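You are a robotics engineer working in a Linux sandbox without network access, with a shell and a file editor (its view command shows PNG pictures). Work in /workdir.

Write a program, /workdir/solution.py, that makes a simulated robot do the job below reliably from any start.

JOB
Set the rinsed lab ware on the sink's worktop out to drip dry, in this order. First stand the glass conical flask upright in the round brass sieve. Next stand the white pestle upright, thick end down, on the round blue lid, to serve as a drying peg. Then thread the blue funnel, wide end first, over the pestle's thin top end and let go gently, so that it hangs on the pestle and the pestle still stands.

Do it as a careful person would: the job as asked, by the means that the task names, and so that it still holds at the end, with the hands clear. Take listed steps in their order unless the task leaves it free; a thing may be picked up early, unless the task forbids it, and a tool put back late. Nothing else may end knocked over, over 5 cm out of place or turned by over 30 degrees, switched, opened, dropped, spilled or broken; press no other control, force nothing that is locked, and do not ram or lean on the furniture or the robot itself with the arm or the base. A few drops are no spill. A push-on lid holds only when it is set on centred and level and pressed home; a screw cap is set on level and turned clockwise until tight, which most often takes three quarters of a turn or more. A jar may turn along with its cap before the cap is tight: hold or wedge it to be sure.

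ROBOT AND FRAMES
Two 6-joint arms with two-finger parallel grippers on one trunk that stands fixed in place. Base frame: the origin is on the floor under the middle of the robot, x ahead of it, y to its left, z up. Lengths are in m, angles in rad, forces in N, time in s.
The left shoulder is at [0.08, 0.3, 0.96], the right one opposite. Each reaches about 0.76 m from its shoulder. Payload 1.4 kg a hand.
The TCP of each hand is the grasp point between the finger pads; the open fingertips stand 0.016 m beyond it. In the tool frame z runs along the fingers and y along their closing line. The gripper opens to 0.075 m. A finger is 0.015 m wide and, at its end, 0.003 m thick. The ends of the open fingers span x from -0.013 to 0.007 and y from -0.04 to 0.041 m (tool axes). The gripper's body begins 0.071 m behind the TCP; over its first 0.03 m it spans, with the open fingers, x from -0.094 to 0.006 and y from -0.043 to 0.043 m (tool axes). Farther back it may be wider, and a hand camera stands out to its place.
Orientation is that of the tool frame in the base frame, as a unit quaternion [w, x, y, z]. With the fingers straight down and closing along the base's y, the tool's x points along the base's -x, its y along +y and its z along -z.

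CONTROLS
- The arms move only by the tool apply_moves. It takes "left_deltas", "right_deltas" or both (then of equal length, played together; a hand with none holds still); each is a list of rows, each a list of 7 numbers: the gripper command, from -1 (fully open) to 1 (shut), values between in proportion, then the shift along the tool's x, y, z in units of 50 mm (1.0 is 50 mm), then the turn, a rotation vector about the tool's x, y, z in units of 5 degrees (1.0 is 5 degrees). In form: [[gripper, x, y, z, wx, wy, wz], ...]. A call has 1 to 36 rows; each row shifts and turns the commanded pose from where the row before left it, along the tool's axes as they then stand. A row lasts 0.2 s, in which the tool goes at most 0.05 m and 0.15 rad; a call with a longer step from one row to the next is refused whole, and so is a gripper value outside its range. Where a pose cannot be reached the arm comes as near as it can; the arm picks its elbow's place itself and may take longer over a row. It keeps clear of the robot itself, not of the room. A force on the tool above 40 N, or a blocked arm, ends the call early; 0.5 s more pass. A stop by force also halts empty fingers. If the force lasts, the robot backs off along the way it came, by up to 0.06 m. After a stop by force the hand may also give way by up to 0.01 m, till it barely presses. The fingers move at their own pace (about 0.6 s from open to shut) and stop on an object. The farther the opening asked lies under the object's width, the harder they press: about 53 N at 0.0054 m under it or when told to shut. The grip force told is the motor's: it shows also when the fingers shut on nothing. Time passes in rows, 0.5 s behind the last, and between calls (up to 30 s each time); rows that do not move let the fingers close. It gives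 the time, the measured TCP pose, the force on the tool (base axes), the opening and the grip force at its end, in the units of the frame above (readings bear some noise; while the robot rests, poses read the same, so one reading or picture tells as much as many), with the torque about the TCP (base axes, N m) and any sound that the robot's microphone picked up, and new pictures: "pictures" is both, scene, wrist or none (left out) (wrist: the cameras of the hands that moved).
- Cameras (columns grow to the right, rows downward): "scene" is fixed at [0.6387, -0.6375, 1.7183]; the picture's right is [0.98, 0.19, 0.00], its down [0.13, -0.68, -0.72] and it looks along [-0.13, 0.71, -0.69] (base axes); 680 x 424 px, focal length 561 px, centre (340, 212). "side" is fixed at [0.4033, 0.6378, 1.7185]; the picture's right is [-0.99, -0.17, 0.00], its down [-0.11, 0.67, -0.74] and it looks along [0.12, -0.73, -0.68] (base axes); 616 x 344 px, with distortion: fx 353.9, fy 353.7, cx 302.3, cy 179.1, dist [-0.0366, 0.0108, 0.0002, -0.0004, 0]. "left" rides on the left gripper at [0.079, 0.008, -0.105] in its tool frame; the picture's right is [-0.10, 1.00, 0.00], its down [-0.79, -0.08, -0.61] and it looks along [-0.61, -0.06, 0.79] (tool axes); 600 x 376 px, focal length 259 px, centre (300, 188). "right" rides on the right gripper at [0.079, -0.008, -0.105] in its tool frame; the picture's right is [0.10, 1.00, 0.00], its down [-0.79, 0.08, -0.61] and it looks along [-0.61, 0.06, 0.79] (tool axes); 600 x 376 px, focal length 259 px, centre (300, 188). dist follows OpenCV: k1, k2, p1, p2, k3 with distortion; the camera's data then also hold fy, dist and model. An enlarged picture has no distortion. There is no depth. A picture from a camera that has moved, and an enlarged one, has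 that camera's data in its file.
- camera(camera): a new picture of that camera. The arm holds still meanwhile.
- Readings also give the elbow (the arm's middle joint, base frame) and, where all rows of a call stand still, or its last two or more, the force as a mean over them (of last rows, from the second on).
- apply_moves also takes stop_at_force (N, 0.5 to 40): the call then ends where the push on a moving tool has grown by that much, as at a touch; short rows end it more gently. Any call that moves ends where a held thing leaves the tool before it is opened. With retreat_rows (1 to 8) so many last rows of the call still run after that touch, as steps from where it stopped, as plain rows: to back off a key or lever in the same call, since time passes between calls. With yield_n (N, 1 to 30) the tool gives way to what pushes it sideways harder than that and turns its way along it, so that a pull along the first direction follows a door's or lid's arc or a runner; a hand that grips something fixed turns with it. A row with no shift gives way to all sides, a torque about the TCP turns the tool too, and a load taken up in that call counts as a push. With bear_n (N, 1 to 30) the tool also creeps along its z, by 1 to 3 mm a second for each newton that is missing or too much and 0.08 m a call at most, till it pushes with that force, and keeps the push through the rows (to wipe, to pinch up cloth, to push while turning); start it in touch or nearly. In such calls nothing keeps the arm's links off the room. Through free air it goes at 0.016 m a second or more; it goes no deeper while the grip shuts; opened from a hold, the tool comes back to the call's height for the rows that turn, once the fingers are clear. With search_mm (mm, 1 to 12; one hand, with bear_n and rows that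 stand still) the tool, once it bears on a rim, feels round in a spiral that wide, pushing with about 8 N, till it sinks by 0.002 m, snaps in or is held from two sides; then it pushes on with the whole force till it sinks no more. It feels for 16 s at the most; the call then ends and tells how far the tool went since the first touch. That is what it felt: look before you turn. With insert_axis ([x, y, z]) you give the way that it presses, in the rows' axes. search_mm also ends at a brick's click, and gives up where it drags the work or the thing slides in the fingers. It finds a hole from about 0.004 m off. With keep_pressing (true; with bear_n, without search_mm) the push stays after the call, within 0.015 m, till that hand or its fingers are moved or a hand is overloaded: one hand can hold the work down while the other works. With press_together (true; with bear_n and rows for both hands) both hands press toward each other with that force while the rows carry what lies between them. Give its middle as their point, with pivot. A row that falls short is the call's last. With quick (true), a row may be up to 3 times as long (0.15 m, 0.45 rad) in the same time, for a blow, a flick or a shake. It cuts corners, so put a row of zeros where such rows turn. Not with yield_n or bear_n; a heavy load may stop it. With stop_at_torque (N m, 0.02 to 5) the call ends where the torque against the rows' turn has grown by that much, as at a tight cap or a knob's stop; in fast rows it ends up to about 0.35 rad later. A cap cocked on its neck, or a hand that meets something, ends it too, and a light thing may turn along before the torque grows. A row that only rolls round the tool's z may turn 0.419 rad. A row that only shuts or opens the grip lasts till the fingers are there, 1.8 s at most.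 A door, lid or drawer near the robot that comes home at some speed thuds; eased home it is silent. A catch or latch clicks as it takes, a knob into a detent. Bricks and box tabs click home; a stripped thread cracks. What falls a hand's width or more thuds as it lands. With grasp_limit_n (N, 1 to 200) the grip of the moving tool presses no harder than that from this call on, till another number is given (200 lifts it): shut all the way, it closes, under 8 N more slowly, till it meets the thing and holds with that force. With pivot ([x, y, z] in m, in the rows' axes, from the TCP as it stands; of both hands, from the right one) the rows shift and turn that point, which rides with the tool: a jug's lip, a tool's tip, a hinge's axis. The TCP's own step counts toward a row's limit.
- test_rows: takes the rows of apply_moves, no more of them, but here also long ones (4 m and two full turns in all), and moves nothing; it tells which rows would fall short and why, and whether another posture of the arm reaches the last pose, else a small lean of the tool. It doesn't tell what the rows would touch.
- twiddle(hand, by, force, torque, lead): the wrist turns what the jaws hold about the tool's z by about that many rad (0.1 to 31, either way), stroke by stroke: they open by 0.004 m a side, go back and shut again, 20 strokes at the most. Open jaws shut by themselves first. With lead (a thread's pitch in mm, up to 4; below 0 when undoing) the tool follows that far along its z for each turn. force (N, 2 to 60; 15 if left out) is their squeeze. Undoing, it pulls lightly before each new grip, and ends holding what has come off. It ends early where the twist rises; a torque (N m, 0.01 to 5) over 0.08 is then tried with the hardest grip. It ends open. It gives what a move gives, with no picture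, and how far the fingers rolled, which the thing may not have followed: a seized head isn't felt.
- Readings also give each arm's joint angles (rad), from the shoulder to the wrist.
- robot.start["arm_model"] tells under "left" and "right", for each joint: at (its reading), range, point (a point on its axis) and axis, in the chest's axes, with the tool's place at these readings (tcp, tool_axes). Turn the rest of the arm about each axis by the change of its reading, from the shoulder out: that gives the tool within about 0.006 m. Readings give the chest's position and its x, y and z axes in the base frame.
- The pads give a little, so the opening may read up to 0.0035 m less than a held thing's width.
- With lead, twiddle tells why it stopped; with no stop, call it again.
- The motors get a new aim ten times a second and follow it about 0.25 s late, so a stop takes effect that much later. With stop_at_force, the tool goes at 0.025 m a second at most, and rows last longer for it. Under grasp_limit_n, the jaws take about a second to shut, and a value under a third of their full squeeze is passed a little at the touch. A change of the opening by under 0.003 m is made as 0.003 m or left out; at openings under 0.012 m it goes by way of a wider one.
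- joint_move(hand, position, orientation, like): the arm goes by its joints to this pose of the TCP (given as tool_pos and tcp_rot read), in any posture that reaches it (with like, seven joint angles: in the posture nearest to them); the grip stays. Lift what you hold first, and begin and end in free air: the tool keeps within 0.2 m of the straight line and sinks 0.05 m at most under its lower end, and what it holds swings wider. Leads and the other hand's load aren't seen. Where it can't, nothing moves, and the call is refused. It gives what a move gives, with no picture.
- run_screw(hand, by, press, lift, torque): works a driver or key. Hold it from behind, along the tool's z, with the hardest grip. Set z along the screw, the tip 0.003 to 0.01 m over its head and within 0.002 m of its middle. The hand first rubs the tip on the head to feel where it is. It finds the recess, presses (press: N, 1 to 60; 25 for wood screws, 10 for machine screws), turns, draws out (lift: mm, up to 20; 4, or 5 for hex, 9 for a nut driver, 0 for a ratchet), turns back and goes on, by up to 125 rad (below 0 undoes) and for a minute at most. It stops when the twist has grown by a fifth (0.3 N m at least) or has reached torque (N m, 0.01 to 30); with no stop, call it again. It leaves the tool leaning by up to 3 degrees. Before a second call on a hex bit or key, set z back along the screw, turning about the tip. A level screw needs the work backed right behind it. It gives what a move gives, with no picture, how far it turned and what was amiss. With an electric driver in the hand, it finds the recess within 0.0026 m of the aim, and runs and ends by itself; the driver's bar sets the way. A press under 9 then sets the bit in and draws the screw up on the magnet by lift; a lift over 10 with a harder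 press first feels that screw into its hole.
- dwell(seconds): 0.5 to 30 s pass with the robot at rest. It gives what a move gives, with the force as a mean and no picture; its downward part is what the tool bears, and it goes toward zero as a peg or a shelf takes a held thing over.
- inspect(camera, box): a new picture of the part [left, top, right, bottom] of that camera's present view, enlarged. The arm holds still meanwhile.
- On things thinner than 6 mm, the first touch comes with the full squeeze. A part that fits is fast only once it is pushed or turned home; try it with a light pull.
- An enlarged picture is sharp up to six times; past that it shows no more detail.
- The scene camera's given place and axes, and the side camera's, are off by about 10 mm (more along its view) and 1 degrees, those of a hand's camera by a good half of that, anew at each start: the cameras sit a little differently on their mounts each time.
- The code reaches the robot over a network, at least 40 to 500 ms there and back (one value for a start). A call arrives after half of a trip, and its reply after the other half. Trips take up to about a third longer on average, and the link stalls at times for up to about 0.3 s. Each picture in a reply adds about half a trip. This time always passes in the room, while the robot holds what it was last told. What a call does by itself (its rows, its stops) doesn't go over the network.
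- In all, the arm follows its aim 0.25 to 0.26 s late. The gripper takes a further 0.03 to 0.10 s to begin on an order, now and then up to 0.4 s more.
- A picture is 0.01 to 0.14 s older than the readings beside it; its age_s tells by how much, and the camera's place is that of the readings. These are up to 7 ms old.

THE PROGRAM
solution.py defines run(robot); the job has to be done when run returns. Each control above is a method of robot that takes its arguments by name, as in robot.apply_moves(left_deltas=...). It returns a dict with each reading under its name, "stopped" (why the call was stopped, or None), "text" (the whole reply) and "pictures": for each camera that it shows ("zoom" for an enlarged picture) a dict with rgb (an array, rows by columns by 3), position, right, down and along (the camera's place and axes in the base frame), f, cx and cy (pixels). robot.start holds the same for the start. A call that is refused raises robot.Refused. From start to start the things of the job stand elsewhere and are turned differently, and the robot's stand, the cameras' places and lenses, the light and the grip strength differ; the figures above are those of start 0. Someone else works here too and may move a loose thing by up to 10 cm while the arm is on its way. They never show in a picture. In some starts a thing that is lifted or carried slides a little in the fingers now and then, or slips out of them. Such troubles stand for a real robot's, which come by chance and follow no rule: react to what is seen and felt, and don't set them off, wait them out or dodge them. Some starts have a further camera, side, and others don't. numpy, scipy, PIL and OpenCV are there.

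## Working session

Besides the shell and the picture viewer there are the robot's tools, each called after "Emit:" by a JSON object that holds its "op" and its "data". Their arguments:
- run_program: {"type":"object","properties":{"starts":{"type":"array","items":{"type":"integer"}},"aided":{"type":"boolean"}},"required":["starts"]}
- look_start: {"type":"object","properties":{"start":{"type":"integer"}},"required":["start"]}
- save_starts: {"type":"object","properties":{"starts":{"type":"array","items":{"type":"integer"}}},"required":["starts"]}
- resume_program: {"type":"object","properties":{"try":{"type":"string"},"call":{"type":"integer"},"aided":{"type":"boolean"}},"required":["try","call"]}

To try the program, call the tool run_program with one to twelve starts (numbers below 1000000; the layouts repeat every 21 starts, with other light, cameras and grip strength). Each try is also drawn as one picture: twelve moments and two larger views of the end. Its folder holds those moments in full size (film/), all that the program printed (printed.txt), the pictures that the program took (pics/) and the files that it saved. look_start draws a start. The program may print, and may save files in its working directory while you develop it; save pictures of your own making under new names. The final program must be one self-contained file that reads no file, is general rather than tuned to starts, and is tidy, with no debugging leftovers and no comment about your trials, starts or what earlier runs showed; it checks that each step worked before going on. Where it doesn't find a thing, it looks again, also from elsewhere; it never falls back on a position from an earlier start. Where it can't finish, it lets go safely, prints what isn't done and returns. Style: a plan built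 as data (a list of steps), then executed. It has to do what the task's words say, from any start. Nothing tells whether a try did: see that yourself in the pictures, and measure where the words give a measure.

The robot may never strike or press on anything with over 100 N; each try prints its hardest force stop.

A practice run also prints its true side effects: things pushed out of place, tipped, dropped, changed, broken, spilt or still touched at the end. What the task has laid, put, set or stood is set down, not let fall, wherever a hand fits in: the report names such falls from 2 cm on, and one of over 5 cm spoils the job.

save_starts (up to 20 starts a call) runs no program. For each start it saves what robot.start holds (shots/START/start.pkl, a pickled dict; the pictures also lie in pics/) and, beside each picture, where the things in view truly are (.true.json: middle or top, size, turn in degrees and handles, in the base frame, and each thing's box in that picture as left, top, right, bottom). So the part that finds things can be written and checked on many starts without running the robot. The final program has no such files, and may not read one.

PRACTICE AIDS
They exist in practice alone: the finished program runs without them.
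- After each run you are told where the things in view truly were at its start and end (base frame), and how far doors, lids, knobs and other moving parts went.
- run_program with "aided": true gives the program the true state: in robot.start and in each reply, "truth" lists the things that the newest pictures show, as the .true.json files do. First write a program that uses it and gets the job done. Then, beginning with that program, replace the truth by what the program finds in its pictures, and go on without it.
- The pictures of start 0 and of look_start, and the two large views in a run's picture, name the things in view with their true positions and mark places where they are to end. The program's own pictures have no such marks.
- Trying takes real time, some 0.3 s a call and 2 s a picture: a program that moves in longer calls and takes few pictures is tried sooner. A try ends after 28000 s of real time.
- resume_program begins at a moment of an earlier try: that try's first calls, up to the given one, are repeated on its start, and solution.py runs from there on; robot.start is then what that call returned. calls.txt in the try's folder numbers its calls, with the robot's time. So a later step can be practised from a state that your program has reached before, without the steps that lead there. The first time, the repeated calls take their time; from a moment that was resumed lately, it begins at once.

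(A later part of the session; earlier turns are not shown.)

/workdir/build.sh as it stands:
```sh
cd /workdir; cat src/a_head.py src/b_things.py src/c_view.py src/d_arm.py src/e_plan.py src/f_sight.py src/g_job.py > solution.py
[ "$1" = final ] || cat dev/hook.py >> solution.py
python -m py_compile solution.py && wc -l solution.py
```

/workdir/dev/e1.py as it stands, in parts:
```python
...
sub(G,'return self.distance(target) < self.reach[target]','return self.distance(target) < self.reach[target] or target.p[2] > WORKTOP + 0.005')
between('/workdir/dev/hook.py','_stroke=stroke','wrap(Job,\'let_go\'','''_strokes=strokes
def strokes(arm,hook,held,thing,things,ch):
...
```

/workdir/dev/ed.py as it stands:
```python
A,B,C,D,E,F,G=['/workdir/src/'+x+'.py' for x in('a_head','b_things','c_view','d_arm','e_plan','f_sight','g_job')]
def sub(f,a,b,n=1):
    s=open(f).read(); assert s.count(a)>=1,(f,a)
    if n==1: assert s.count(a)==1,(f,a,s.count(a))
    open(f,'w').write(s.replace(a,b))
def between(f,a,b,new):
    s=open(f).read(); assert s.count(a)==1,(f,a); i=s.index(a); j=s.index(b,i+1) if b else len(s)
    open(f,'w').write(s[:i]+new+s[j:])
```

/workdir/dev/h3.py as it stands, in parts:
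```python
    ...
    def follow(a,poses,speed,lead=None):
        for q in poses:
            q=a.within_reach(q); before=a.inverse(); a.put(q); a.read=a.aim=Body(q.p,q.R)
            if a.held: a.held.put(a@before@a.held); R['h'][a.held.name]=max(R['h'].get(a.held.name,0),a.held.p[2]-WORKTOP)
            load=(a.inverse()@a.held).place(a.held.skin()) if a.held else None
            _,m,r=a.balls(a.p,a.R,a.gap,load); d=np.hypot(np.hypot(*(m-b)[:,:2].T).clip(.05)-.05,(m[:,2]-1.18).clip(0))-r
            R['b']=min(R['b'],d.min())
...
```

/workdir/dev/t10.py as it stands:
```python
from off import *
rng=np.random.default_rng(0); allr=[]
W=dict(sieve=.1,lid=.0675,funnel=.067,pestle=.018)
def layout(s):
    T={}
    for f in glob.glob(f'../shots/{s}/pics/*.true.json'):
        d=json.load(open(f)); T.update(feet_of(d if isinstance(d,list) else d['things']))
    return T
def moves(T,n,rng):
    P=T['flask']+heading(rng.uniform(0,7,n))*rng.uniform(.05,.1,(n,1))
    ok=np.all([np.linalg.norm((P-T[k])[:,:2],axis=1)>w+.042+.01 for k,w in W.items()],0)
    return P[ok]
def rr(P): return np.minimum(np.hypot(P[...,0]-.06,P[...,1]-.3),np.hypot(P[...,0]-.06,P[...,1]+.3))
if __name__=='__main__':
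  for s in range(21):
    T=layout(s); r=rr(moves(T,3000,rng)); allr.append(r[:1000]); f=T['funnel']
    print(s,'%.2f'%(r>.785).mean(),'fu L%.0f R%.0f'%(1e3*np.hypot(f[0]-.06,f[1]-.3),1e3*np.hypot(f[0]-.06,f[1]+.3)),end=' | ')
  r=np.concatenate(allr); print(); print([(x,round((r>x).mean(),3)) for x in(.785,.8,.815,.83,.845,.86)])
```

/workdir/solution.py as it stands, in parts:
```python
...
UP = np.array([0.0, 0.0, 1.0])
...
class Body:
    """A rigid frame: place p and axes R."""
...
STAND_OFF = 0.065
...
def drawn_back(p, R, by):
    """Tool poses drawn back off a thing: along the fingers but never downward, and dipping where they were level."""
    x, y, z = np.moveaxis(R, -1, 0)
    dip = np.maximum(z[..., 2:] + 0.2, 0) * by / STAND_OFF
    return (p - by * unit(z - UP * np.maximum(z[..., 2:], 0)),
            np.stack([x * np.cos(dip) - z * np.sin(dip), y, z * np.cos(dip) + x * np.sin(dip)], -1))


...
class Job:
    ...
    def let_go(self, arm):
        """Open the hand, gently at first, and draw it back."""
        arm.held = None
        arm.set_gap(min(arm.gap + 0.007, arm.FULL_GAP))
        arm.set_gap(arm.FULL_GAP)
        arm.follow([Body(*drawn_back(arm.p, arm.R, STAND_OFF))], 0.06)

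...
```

View /tmp/a.png

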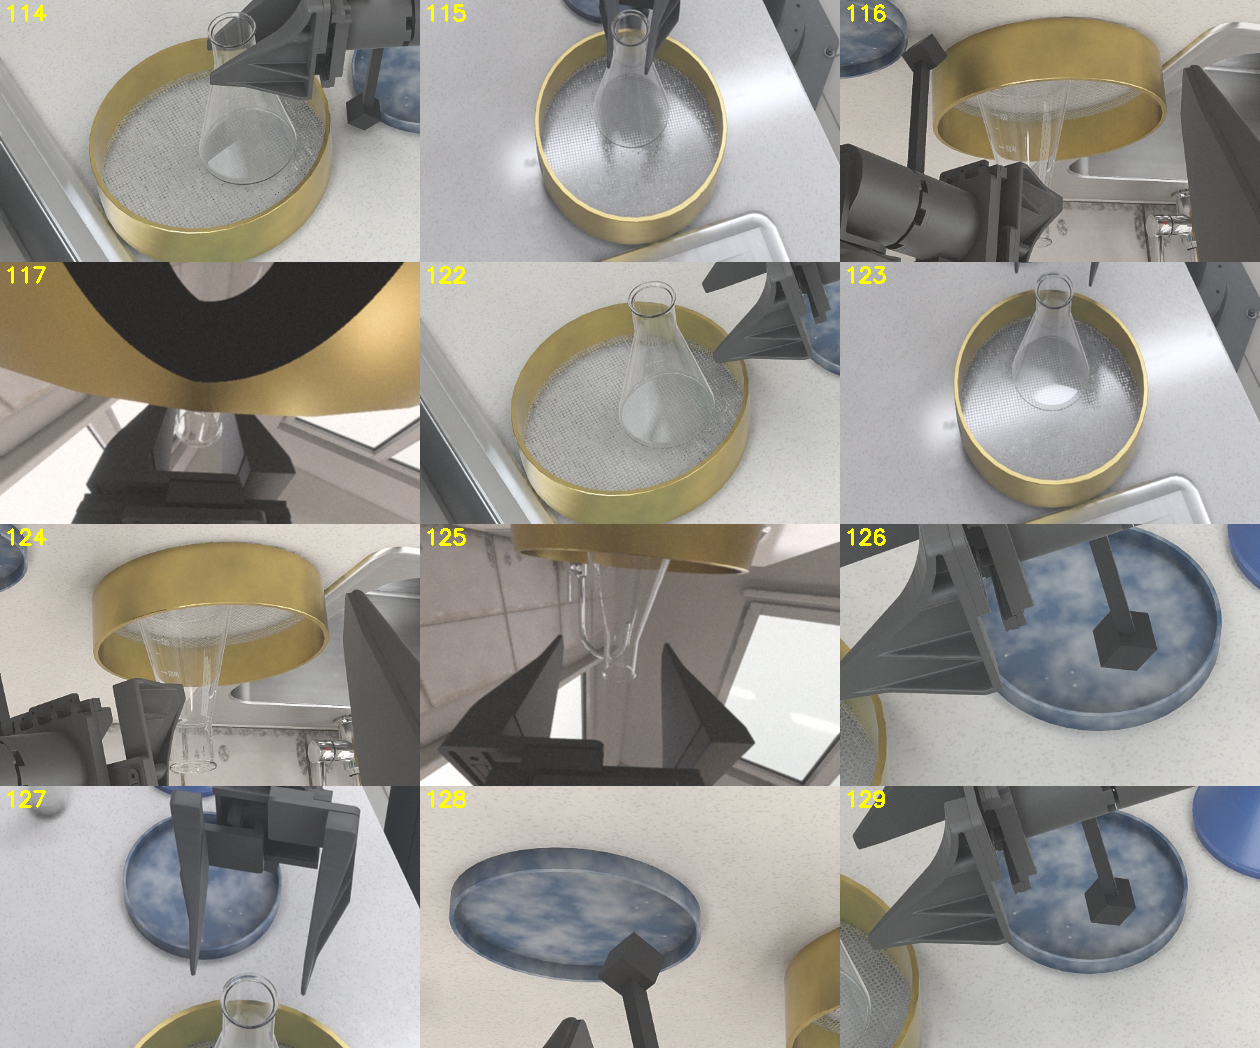

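```bash
cd /workdir; cat > /tmp/e.py <<'E'
import sys; sys.path.insert(0,'/workdir/dev')
from ed import *
sub(G,'"""Open the hand, gently at first, and draw it back."""','"""Open the hand, gently at first, raise its low-hanging camera, and draw it back."""')
sub(G,"arm.follow([Body(*drawn_back(arm.p, arm.R, STAND_OFF))], 0.06)","arm.follow([Body(*drawn_back(arm.p + 0.015 * UP, arm.R, by)) for by in (0, STAND_OFF)], 0.05)")
E
python /tmp/e.py; cd dev; export OMP_NUM_THREADS=1; python h3.py 'range(21)' 0 1; cd ..; sh build.sh final; awk 'length>120' solution.py; grep -nE "truth|open\(|DEV|pickle" solution.py; cp solution.py dev/final_053.py; cp -r src dev/src_053
```

```text
21 bottle<0: 0 <25: 0 failed 0 time 7.857142857142857
fl [65. 66. 66. 66.]
pe [27. 28. 41. 51.]
fu [142. 146. 146. 147.]
1403 solution.py
```

Emit:
{"op": "run_program", "data": {"starts": [164,227,157,169,171,172,173,174,188,219,222,229]}}

```text
start 164: the program ran to its end; ended at 231 s after 258 calls; force stops 0; side effects: none; picture: runs/053_start164/film.png
truly, at the start (base frame, m): conical flask middle [0.781, -0.223, 0.982], turned 44.0 degrees; test sieve middle [0.755, 0.053, 0.937], turned 40.0 degrees; porcelain pestle middle [0.554, -0.248, 0.97], turned 54.0 degrees; quicklime tub lid middle [0.586, -0.063, 0.916], turned 135.0 degrees; funnel middle [0.437, -0.172, 0.972], turned -92.0 degrees
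truly, at the end (base frame, m): conical flask middle [0.731, 0.04, 0.994], turned 33.0 degrees; test sieve middle [0.755, 0.053, 0.937], turned 40.0 degrees; porcelain pestle middle [0.587, -0.064, 0.974], turned 49.0 degrees; quicklime tub lid middle [0.587, -0.061, 0.916], turned 135.0 degrees; funnel middle [0.588, -0.074, 1.026], turned -85.0 degrees
truly, parts that move: lime remover bottle trigger turns from 0 (shut) to 20 (open) degrees: -0 at the start, -0 to -0 on the way, -0 at the end

start 227: the program ran to its end; ended at 244 s after 294 calls; force stops 0; side effects: none; picture: runs/053_start227/film.png
truly, at the start (base frame, m): conical flask middle [0.781, -0.223, 0.982], turned 44.0 degrees; test sieve middle [0.755, 0.053, 0.937], turned 40.0 degrees; porcelain pestle middle [0.554, -0.248, 0.97], turned 54.0 degrees; quicklime tub lid middle [0.586, -0.063, 0.916], turned 135.0 degrees; funnel middle [0.437, -0.172, 0.972], turned -92.0 degrees
truly, at the end (base frame, m): conical flask middle [0.727, 0.04, 0.994], turned 43.0 degrees; test sieve middle [0.755, 0.053, 0.937], turned 40.0 degrees; porcelain pestle middle [0.589, -0.063, 0.974], turned 51.0 degrees; quicklime tub lid middle [0.589, -0.062, 0.916], turned 135.0 degrees; funnel middle [0.59, -0.073, 1.025], turned -89.0 degrees
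truly, parts that move: lime remover bottle trigger turns from 0 (shut) to 20 (open) degrees: -0 at the start, -0 to -0 on the way, -0 at the end

start 157: the program ran to its end; ended at 244 s after 242 calls; force stops 0; side effects: none; picture: runs/053_start157/film.png
truly, at the start (base frame, m): conical flask middle [0.831, 0.216, 0.982], turned 99.0 degrees; test sieve middle [0.721, 0.396, 0.937], turned 135.0 degrees; porcelain pestle middle [0.747, 0.096, 0.97], turned 139.0 degrees; quicklime tub lid middle [0.561, 0.25, 0.916], turned -128.0 degrees; funnel middle [0.512, 0.034, 0.972], turned 123.0 degrees; lime remover bottle middle [0.736, -0.128, 1.045], turned 135.0 degrees; cupboard door middle [0.493, 0.3, 0.515], turned to 0.0 degrees (shut 0.0, open 94.0)
truly, at the end (base frame, m): conical flask middle [0.705, 0.393, 0.994], turned 114.0 degrees; test sieve middle [0.721, 0.396, 0.937], turned 135.0 degrees; porcelain pestle middle [0.563, 0.249, 0.974], turned 150.0 degrees; quicklime tub lid middle [0.561, 0.249, 0.916], turned -128.0 degrees; funnel middle [0.554, 0.255, 1.025], turned 148.0 degrees
truly, parts that move: cupboard door turns from 0 (shut) to 94 (open) degrees: 0 at the start, 0 to 0 on the way, 0 at the end; lime remover bottle trigger turns from 0 (shut) to 20 (open) degrees: -0 at the start, -0 to -0 on the way, -0 at the end; tap lever turns from 0 (shut) to 40 (open) degrees: -0 at the start, -0 to -0 on the way, -0 at the end

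start 169: the program ran to its end; ended at 293 s after 306 calls; force stops 0; side effects: none; picture: runs/053_start169/film.png
truly, at the start (base frame, m): conical flask middle [0.773, 0.002, 0.982], turned -46.0 degrees; test sieve middle [0.628, 0.234, 0.937], turned -96.0 degrees; porcelain pestle middle [0.636, -0.119, 0.97], turned 56.0 degrees; quicklime tub lid middle [0.515, 0.021, 0.916], turned 174.0 degrees; funnel middle [0.508, -0.172, 0.972], turned -73.0 degrees
truly, at the end (base frame, m): conical flask middle [0.602, 0.238, 0.994], turned -25.0 degrees; test sieve middle [0.628, 0.234, 0.937], turned -96.0 degrees; porcelain pestle middle [0.515, 0.023, 0.974], turned 63.0 degrees; quicklime tub lid middle [0.515, 0.021, 0.916], turned 174.0 degrees; funnel middle [0.521, 0.015, 1.026], turned -56.0 degrees
truly, parts that move: lime remover bottle trigger turns from 0 (shut) to 20 (open) degrees: -0 at the start, -0 to -0 on the way, -0 at the end
the funnel has moved

start 171: the program ran to its end; ended at 250 s after 273 calls; force stops 0; side effects: none; picture: runs/053_start171/film.png
truly, at the start (base frame, m): conical flask middle [0.773, 0.102, 0.982], turned 68.0 degrees; test sieve middle [0.572, 0.192, 0.937], turned -95.0 degrees; porcelain pestle middle [0.731, -0.077, 0.97], turned -95.0 degrees; quicklime tub lid middle [0.593, -0.03, 0.916], turned -180.0 degrees; funnel middle [0.568, -0.208, 0.972], turned 44.0 degrees
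truly, at the end (base frame, m): conical flask middle [0.543, 0.199, 0.994], turned 39.0 degrees; test sieve middle [0.572, 0.192, 0.937], turned -95.0 degrees; porcelain pestle middle [0.595, -0.028, 0.974], turned -86.0 degrees; quicklime tub lid middle [0.594, -0.029, 0.916], turned 180.0 degrees; funnel middle [0.599, -0.019, 1.026], turned 63.0 degrees
truly, parts that move: lime remover bottle trigger turns from 0 (shut) to 20 (open) degrees: -0 at the start, -0 to -0 on the way, -0 at the end

start 172: the program ran to its end; ended at 415 s after 449 calls; force stops 0; side effects: none; picture: runs/053_start172/film.png
truly, at the start (base frame, m): conical flask middle [0.752, -0.21, 0.982], turned 36.0 degrees; test sieve middle [0.734, 0.115, 0.935], turned 135.0 degrees; porcelain pestle middle [0.673, -0.175, 0.97], turned -132.0 degrees; quicklime tub lid middle [0.607, -0.013, 0.916], turned 135.0 degrees; funnel middle [0.526, -0.2, 0.972], turned -163.0 degrees; lime remover bottle middle [0.748, -0.409, 1.045], turned 135.0 degrees
truly, at the end (base frame, m): conical flask middle [0.723, 0.12, 0.992], turned -13.0 degrees; test sieve middle [0.734, 0.115, 0.935], turned 135.0 degrees; porcelain pestle middle [0.606, -0.011, 0.974], turned -134.0 degrees; quicklime tub lid middle [0.607, -0.012, 0.916], turned 135.0 degrees; funnel middle [0.598, -0.017, 1.026], turned -146.0 degrees
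truly, parts that move: lime remover bottle trigger turns from 0 (shut) to 20 (open) degrees: -0 at the start, -0 to -0 on the way, -0 at the end
the flask has moved

start 173: the program ran to its end; ended at 344 s after 367 calls; force stops 0; side effects: none; picture: runs/053_start173/film.png
truly, at the start (base frame, m): conical flask middle [0.807, 0.125, 0.982], turned -48.0 degrees; test sieve middle [0.618, 0.28, 0.937], turned 2.0 degrees; porcelain pestle middle [0.792, -0.116, 0.97], turned 104.0 degrees; quicklime tub lid middle [0.628, 0.081, 0.916], turned 178.0 degrees; funnel middle [0.604, -0.086, 0.972], turned -171.0 degrees
truly, at the end (base frame, m): conical flask middle [0.592, 0.281, 0.994], turned -37.0 degrees; test sieve middle [0.618, 0.28, 0.937], turned 2.0 degrees; porcelain pestle middle [0.631, 0.081, 0.974], turned 124.0 degrees; quicklime tub lid middle [0.628, 0.081, 0.916], turned 178.0 degrees; funnel middle [0.622, 0.077, 1.026], turned -157.0 degrees
truly, parts that move: lime remover bottle trigger turns from 0 (shut) to 20 (open) degrees: -0 at the start, -0 to -0 on the way, -0 at the end
the flask hangs by its very top: taking it anew
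the left arm stopped: stopped in row 11 (left hand): the held thing left the tool; the commanded pose is now the measured one

start 174: the program ran to its end; ended at 307 s after 351 calls; force stops 0; side effects: none; picture: runs/053_start174/film.png
truly, at the start (base frame, m): conical flask middle [0.747, -0.075, 0.982], turned 46.0 degrees; test sieve middle [0.697, 0.131, 0.937], turned 53.0 degrees; porcelain pestle middle [0.561, -0.272, 0.97], turned -47.0 degrees; quicklime tub lid middle [0.545, -0.022, 0.916], turned 135.0 degrees; funnel middle [0.433, -0.131, 0.972], turned -62.0 degrees; lime remover bottle middle [0.686, -0.418, 1.045], turned 135.0 degrees
truly, at the end (base frame, m): conical flask middle [0.684, 0.136, 0.994], turned 25.0 degrees; test sieve middle [0.697, 0.131, 0.937], turned 53.0 degrees; porcelain pestle middle [0.545, -0.013, 0.974], turned -39.0 degrees; quicklime tub lid middle [0.545, -0.022, 0.916], turned 135.0 degrees; funnel middle [0.551, -0.022, 1.025], turned -56.0 degrees
truly, parts that move: lime remover bottle trigger turns from 0 (shut) to 20 (open) degrees: -0 at the start, -0 to -0 on the way, -0 at the end
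the right arm stopped: stopped in row 5 (right hand): the held thing left the tool; the commanded pose is now the measured one
the right arm stopped: stopped in row 10 (right hand): the held thing left the tool; the commanded pose is now the measured one

start 188: the program ran to its end; ended at 343 s after 264 calls; force stops 0; side effects: none; picture: runs/053_start188/film.png
truly, at the start (base frame, m): conical flask middle [0.805, 0.15, 0.982], turned 113.0 degrees; test sieve middle [0.749, 0.352, 0.937], turned -127.0 degrees; porcelain pestle middle [0.517, -0.054, 0.97], turned -177.0 degrees; quicklime tub lid middle [0.546, 0.256, 0.916], turned 131.0 degrees; funnel middle [0.448, 0.058, 0.972], turned -23.0 degrees; lime remover bottle middle [0.682, -0.181, 1.045], turned 135.0 degrees; lime remover bottle trigger middle [0.708, -0.207, 1.135], turned to -0.0 degrees (shut 0.0, open 20.0); cupboard door middle [0.493, 0.3, 0.515], turned to 0.0 degrees (shut 0.0, open 94.0)
truly, at the end (base frame, m): conical flask middle [0.736, 0.35, 0.994], turned 129.0 degrees; test sieve middle [0.749, 0.352, 0.937], turned -127.0 degrees; porcelain pestle middle [0.547, 0.257, 0.974], turned -162.0 degrees; quicklime tub lid middle [0.546, 0.256, 0.916], turned 131.0 degrees; funnel middle [0.557, 0.258, 1.026], turned 6.0 degrees
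truly, parts that move: lime remover bottle trigger turns from 0 (shut) to 20 (open) degrees: -0 at the start, -0 to -0 on the way, -0 at the end; cupboard door turns from 0 (shut) to 94 (open) degrees: 0 at the start, 0 to 0 on the way, 0 at the end; tap lever turns from 0 (shut) to 40 (open) degrees: -0 at the start, -0 to -0 on the way, -0 at the end

start 219: the program ran to its end; ended at 336 s after 325 calls; force stops 0; side effects: none; picture: runs/053_start219/film.png
truly, at the start (base frame, m): conical flask middle [0.789, -0.137, 0.982], turned -117.0 degrees; test sieve middle [0.757, 0.141, 0.935], turned -53.0 degrees; porcelain pestle middle [0.646, -0.233, 0.97], turned -64.0 degrees; quicklime tub lid middle [0.606, -0.002, 0.916], turned 135.0 degrees; funnel middle [0.464, -0.084, 0.972], turned -59.0 degrees; lime remover bottle middle [0.748, -0.398, 1.045], turned 135.0 degrees
truly, at the end (base frame, m): conical flask middle [0.743, 0.143, 0.992], turned -78.0 degrees; test sieve middle [0.757, 0.141, 0.935], turned -53.0 degrees; porcelain pestle middle [0.612, -0.006, 0.974], turned -22.0 degrees; quicklime tub lid middle [0.606, -0.002, 0.916], turned 135.0 degrees; funnel middle [0.617, -0.015, 1.026], turned -60.0 degrees
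truly, parts that move: lime remover bottle trigger turns from 0 (shut) to 20 (open) degrees: -0 at the start, -0 to -0 on the way, -0 at the end

start 222: the program ran to its end; ended at 534 s after 352 calls; force stops 0; side effects: none; picture: runs/053_start222/film.png
truly, at the start (base frame, m): conical flask middle [0.828, -0.218, 0.982], turned 117.0 degrees; test sieve middle [0.76, 0.094, 0.935], turned 89.0 degrees; porcelain pestle middle [0.599, -0.257, 0.97], turned -158.0 degrees; quicklime tub lid middle [0.541, -0.05, 0.916], turned -33.0 degrees; funnel middle [0.467, -0.197, 0.972], turned 135.0 degrees
truly, at the end (base frame, m): conical flask middle [0.748, 0.099, 0.992], turned 147.0 degrees; test sieve middle [0.76, 0.094, 0.935], turned 89.0 degrees; porcelain pestle middle [0.544, -0.05, 0.974], turned -156.0 degrees; quicklime tub lid middle [0.542, -0.05, 0.916], turned -33.0 degrees; funnel middle [0.535, -0.045, 1.025], turned 149.0 degrees
truly, parts that move: lime remover bottle trigger turns from 0 (shut) to 20 (open) degrees: -0 at the start, -0 to -0 on the way, -0 at the end

start 229: the program ran to its end; ended at 524 s after 495 calls; force stops 0; side effects: none; picture: runs/053_start229/film.png
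truly, at the start (base frame, m): conical flask middle [0.784, 0.025, 0.982], turned 75.0 degrees; test sieve middle [0.57, 0.193, 0.937], turned -97.0 degrees; porcelain pestle middle [0.777, -0.129, 0.97], turned -123.0 degrees; quicklime tub lid middle [0.573, -0.03, 0.916], turned -180.0 degrees; funnel middle [0.661, -0.227, 0.972], turned -172.0 degrees
truly, at the end (base frame, m): conical flask middle [0.556, 0.197, 0.994], turned 64.0 degrees; test sieve middle [0.57, 0.193, 0.937], turned -97.0 degrees; porcelain pestle middle [0.574, -0.029, 0.974], turned -97.0 degrees; quicklime tub lid middle [0.574, -0.03, 0.916], turned 180.0 degrees; funnel middle [0.566, -0.034, 1.025], turned -150.0 degrees
truly, parts that move: lime remover bottle trigger turns from 0 (shut) to 20 (open) degrees: -0 at the start, -0 to -0 on the way, -0 at the end
the fingers fall short of the flask
the pestle hangs by its very top: taking it anew
the right arm stopped: stopped in row 10 (right hand): the held thing left the tool; the commanded pose is now the measured one
the right arm stopped: stopped in row 5 (right hand): the held thing left the tool; the commanded pose is now the measured one
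```

View /workdir/runs/053_start174/film.png

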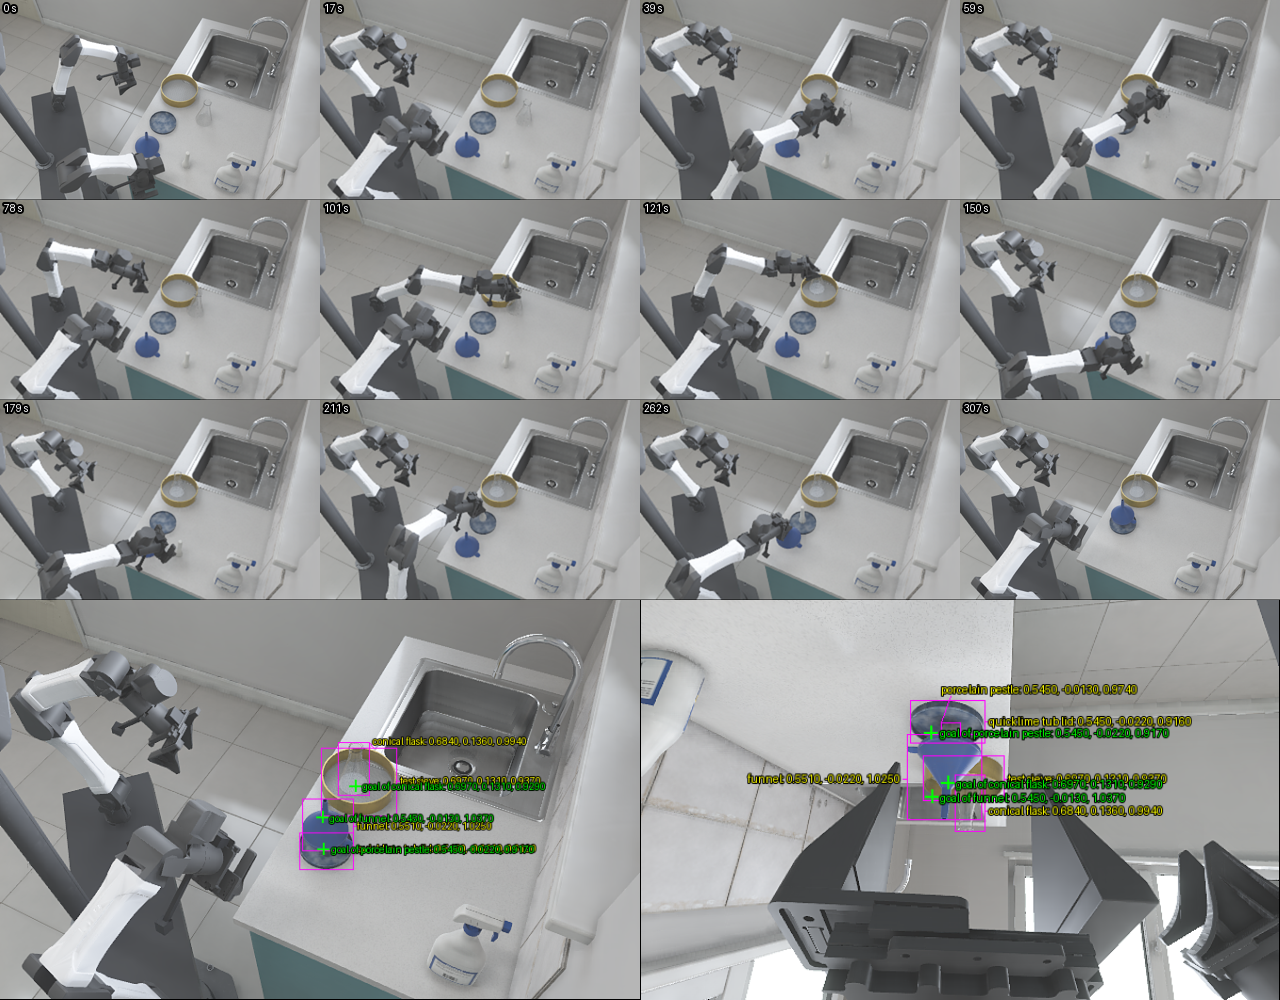

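```bash
cd /workdir; cmp solution.py runs/053_start229/solution.py && echo "tested file = delivered file"; grep -nE "truth|open\(|DEV|pickle|imwrite" solution.py; grep -c "left the tool" runs/053_start*/printed.txt | grep -v ":0"
```

```text
tested file = delivered file
runs/053_start173/printed.txt:1
runs/053_start174/printed.txt:2
runs/053_start229/printed.txt:2
```

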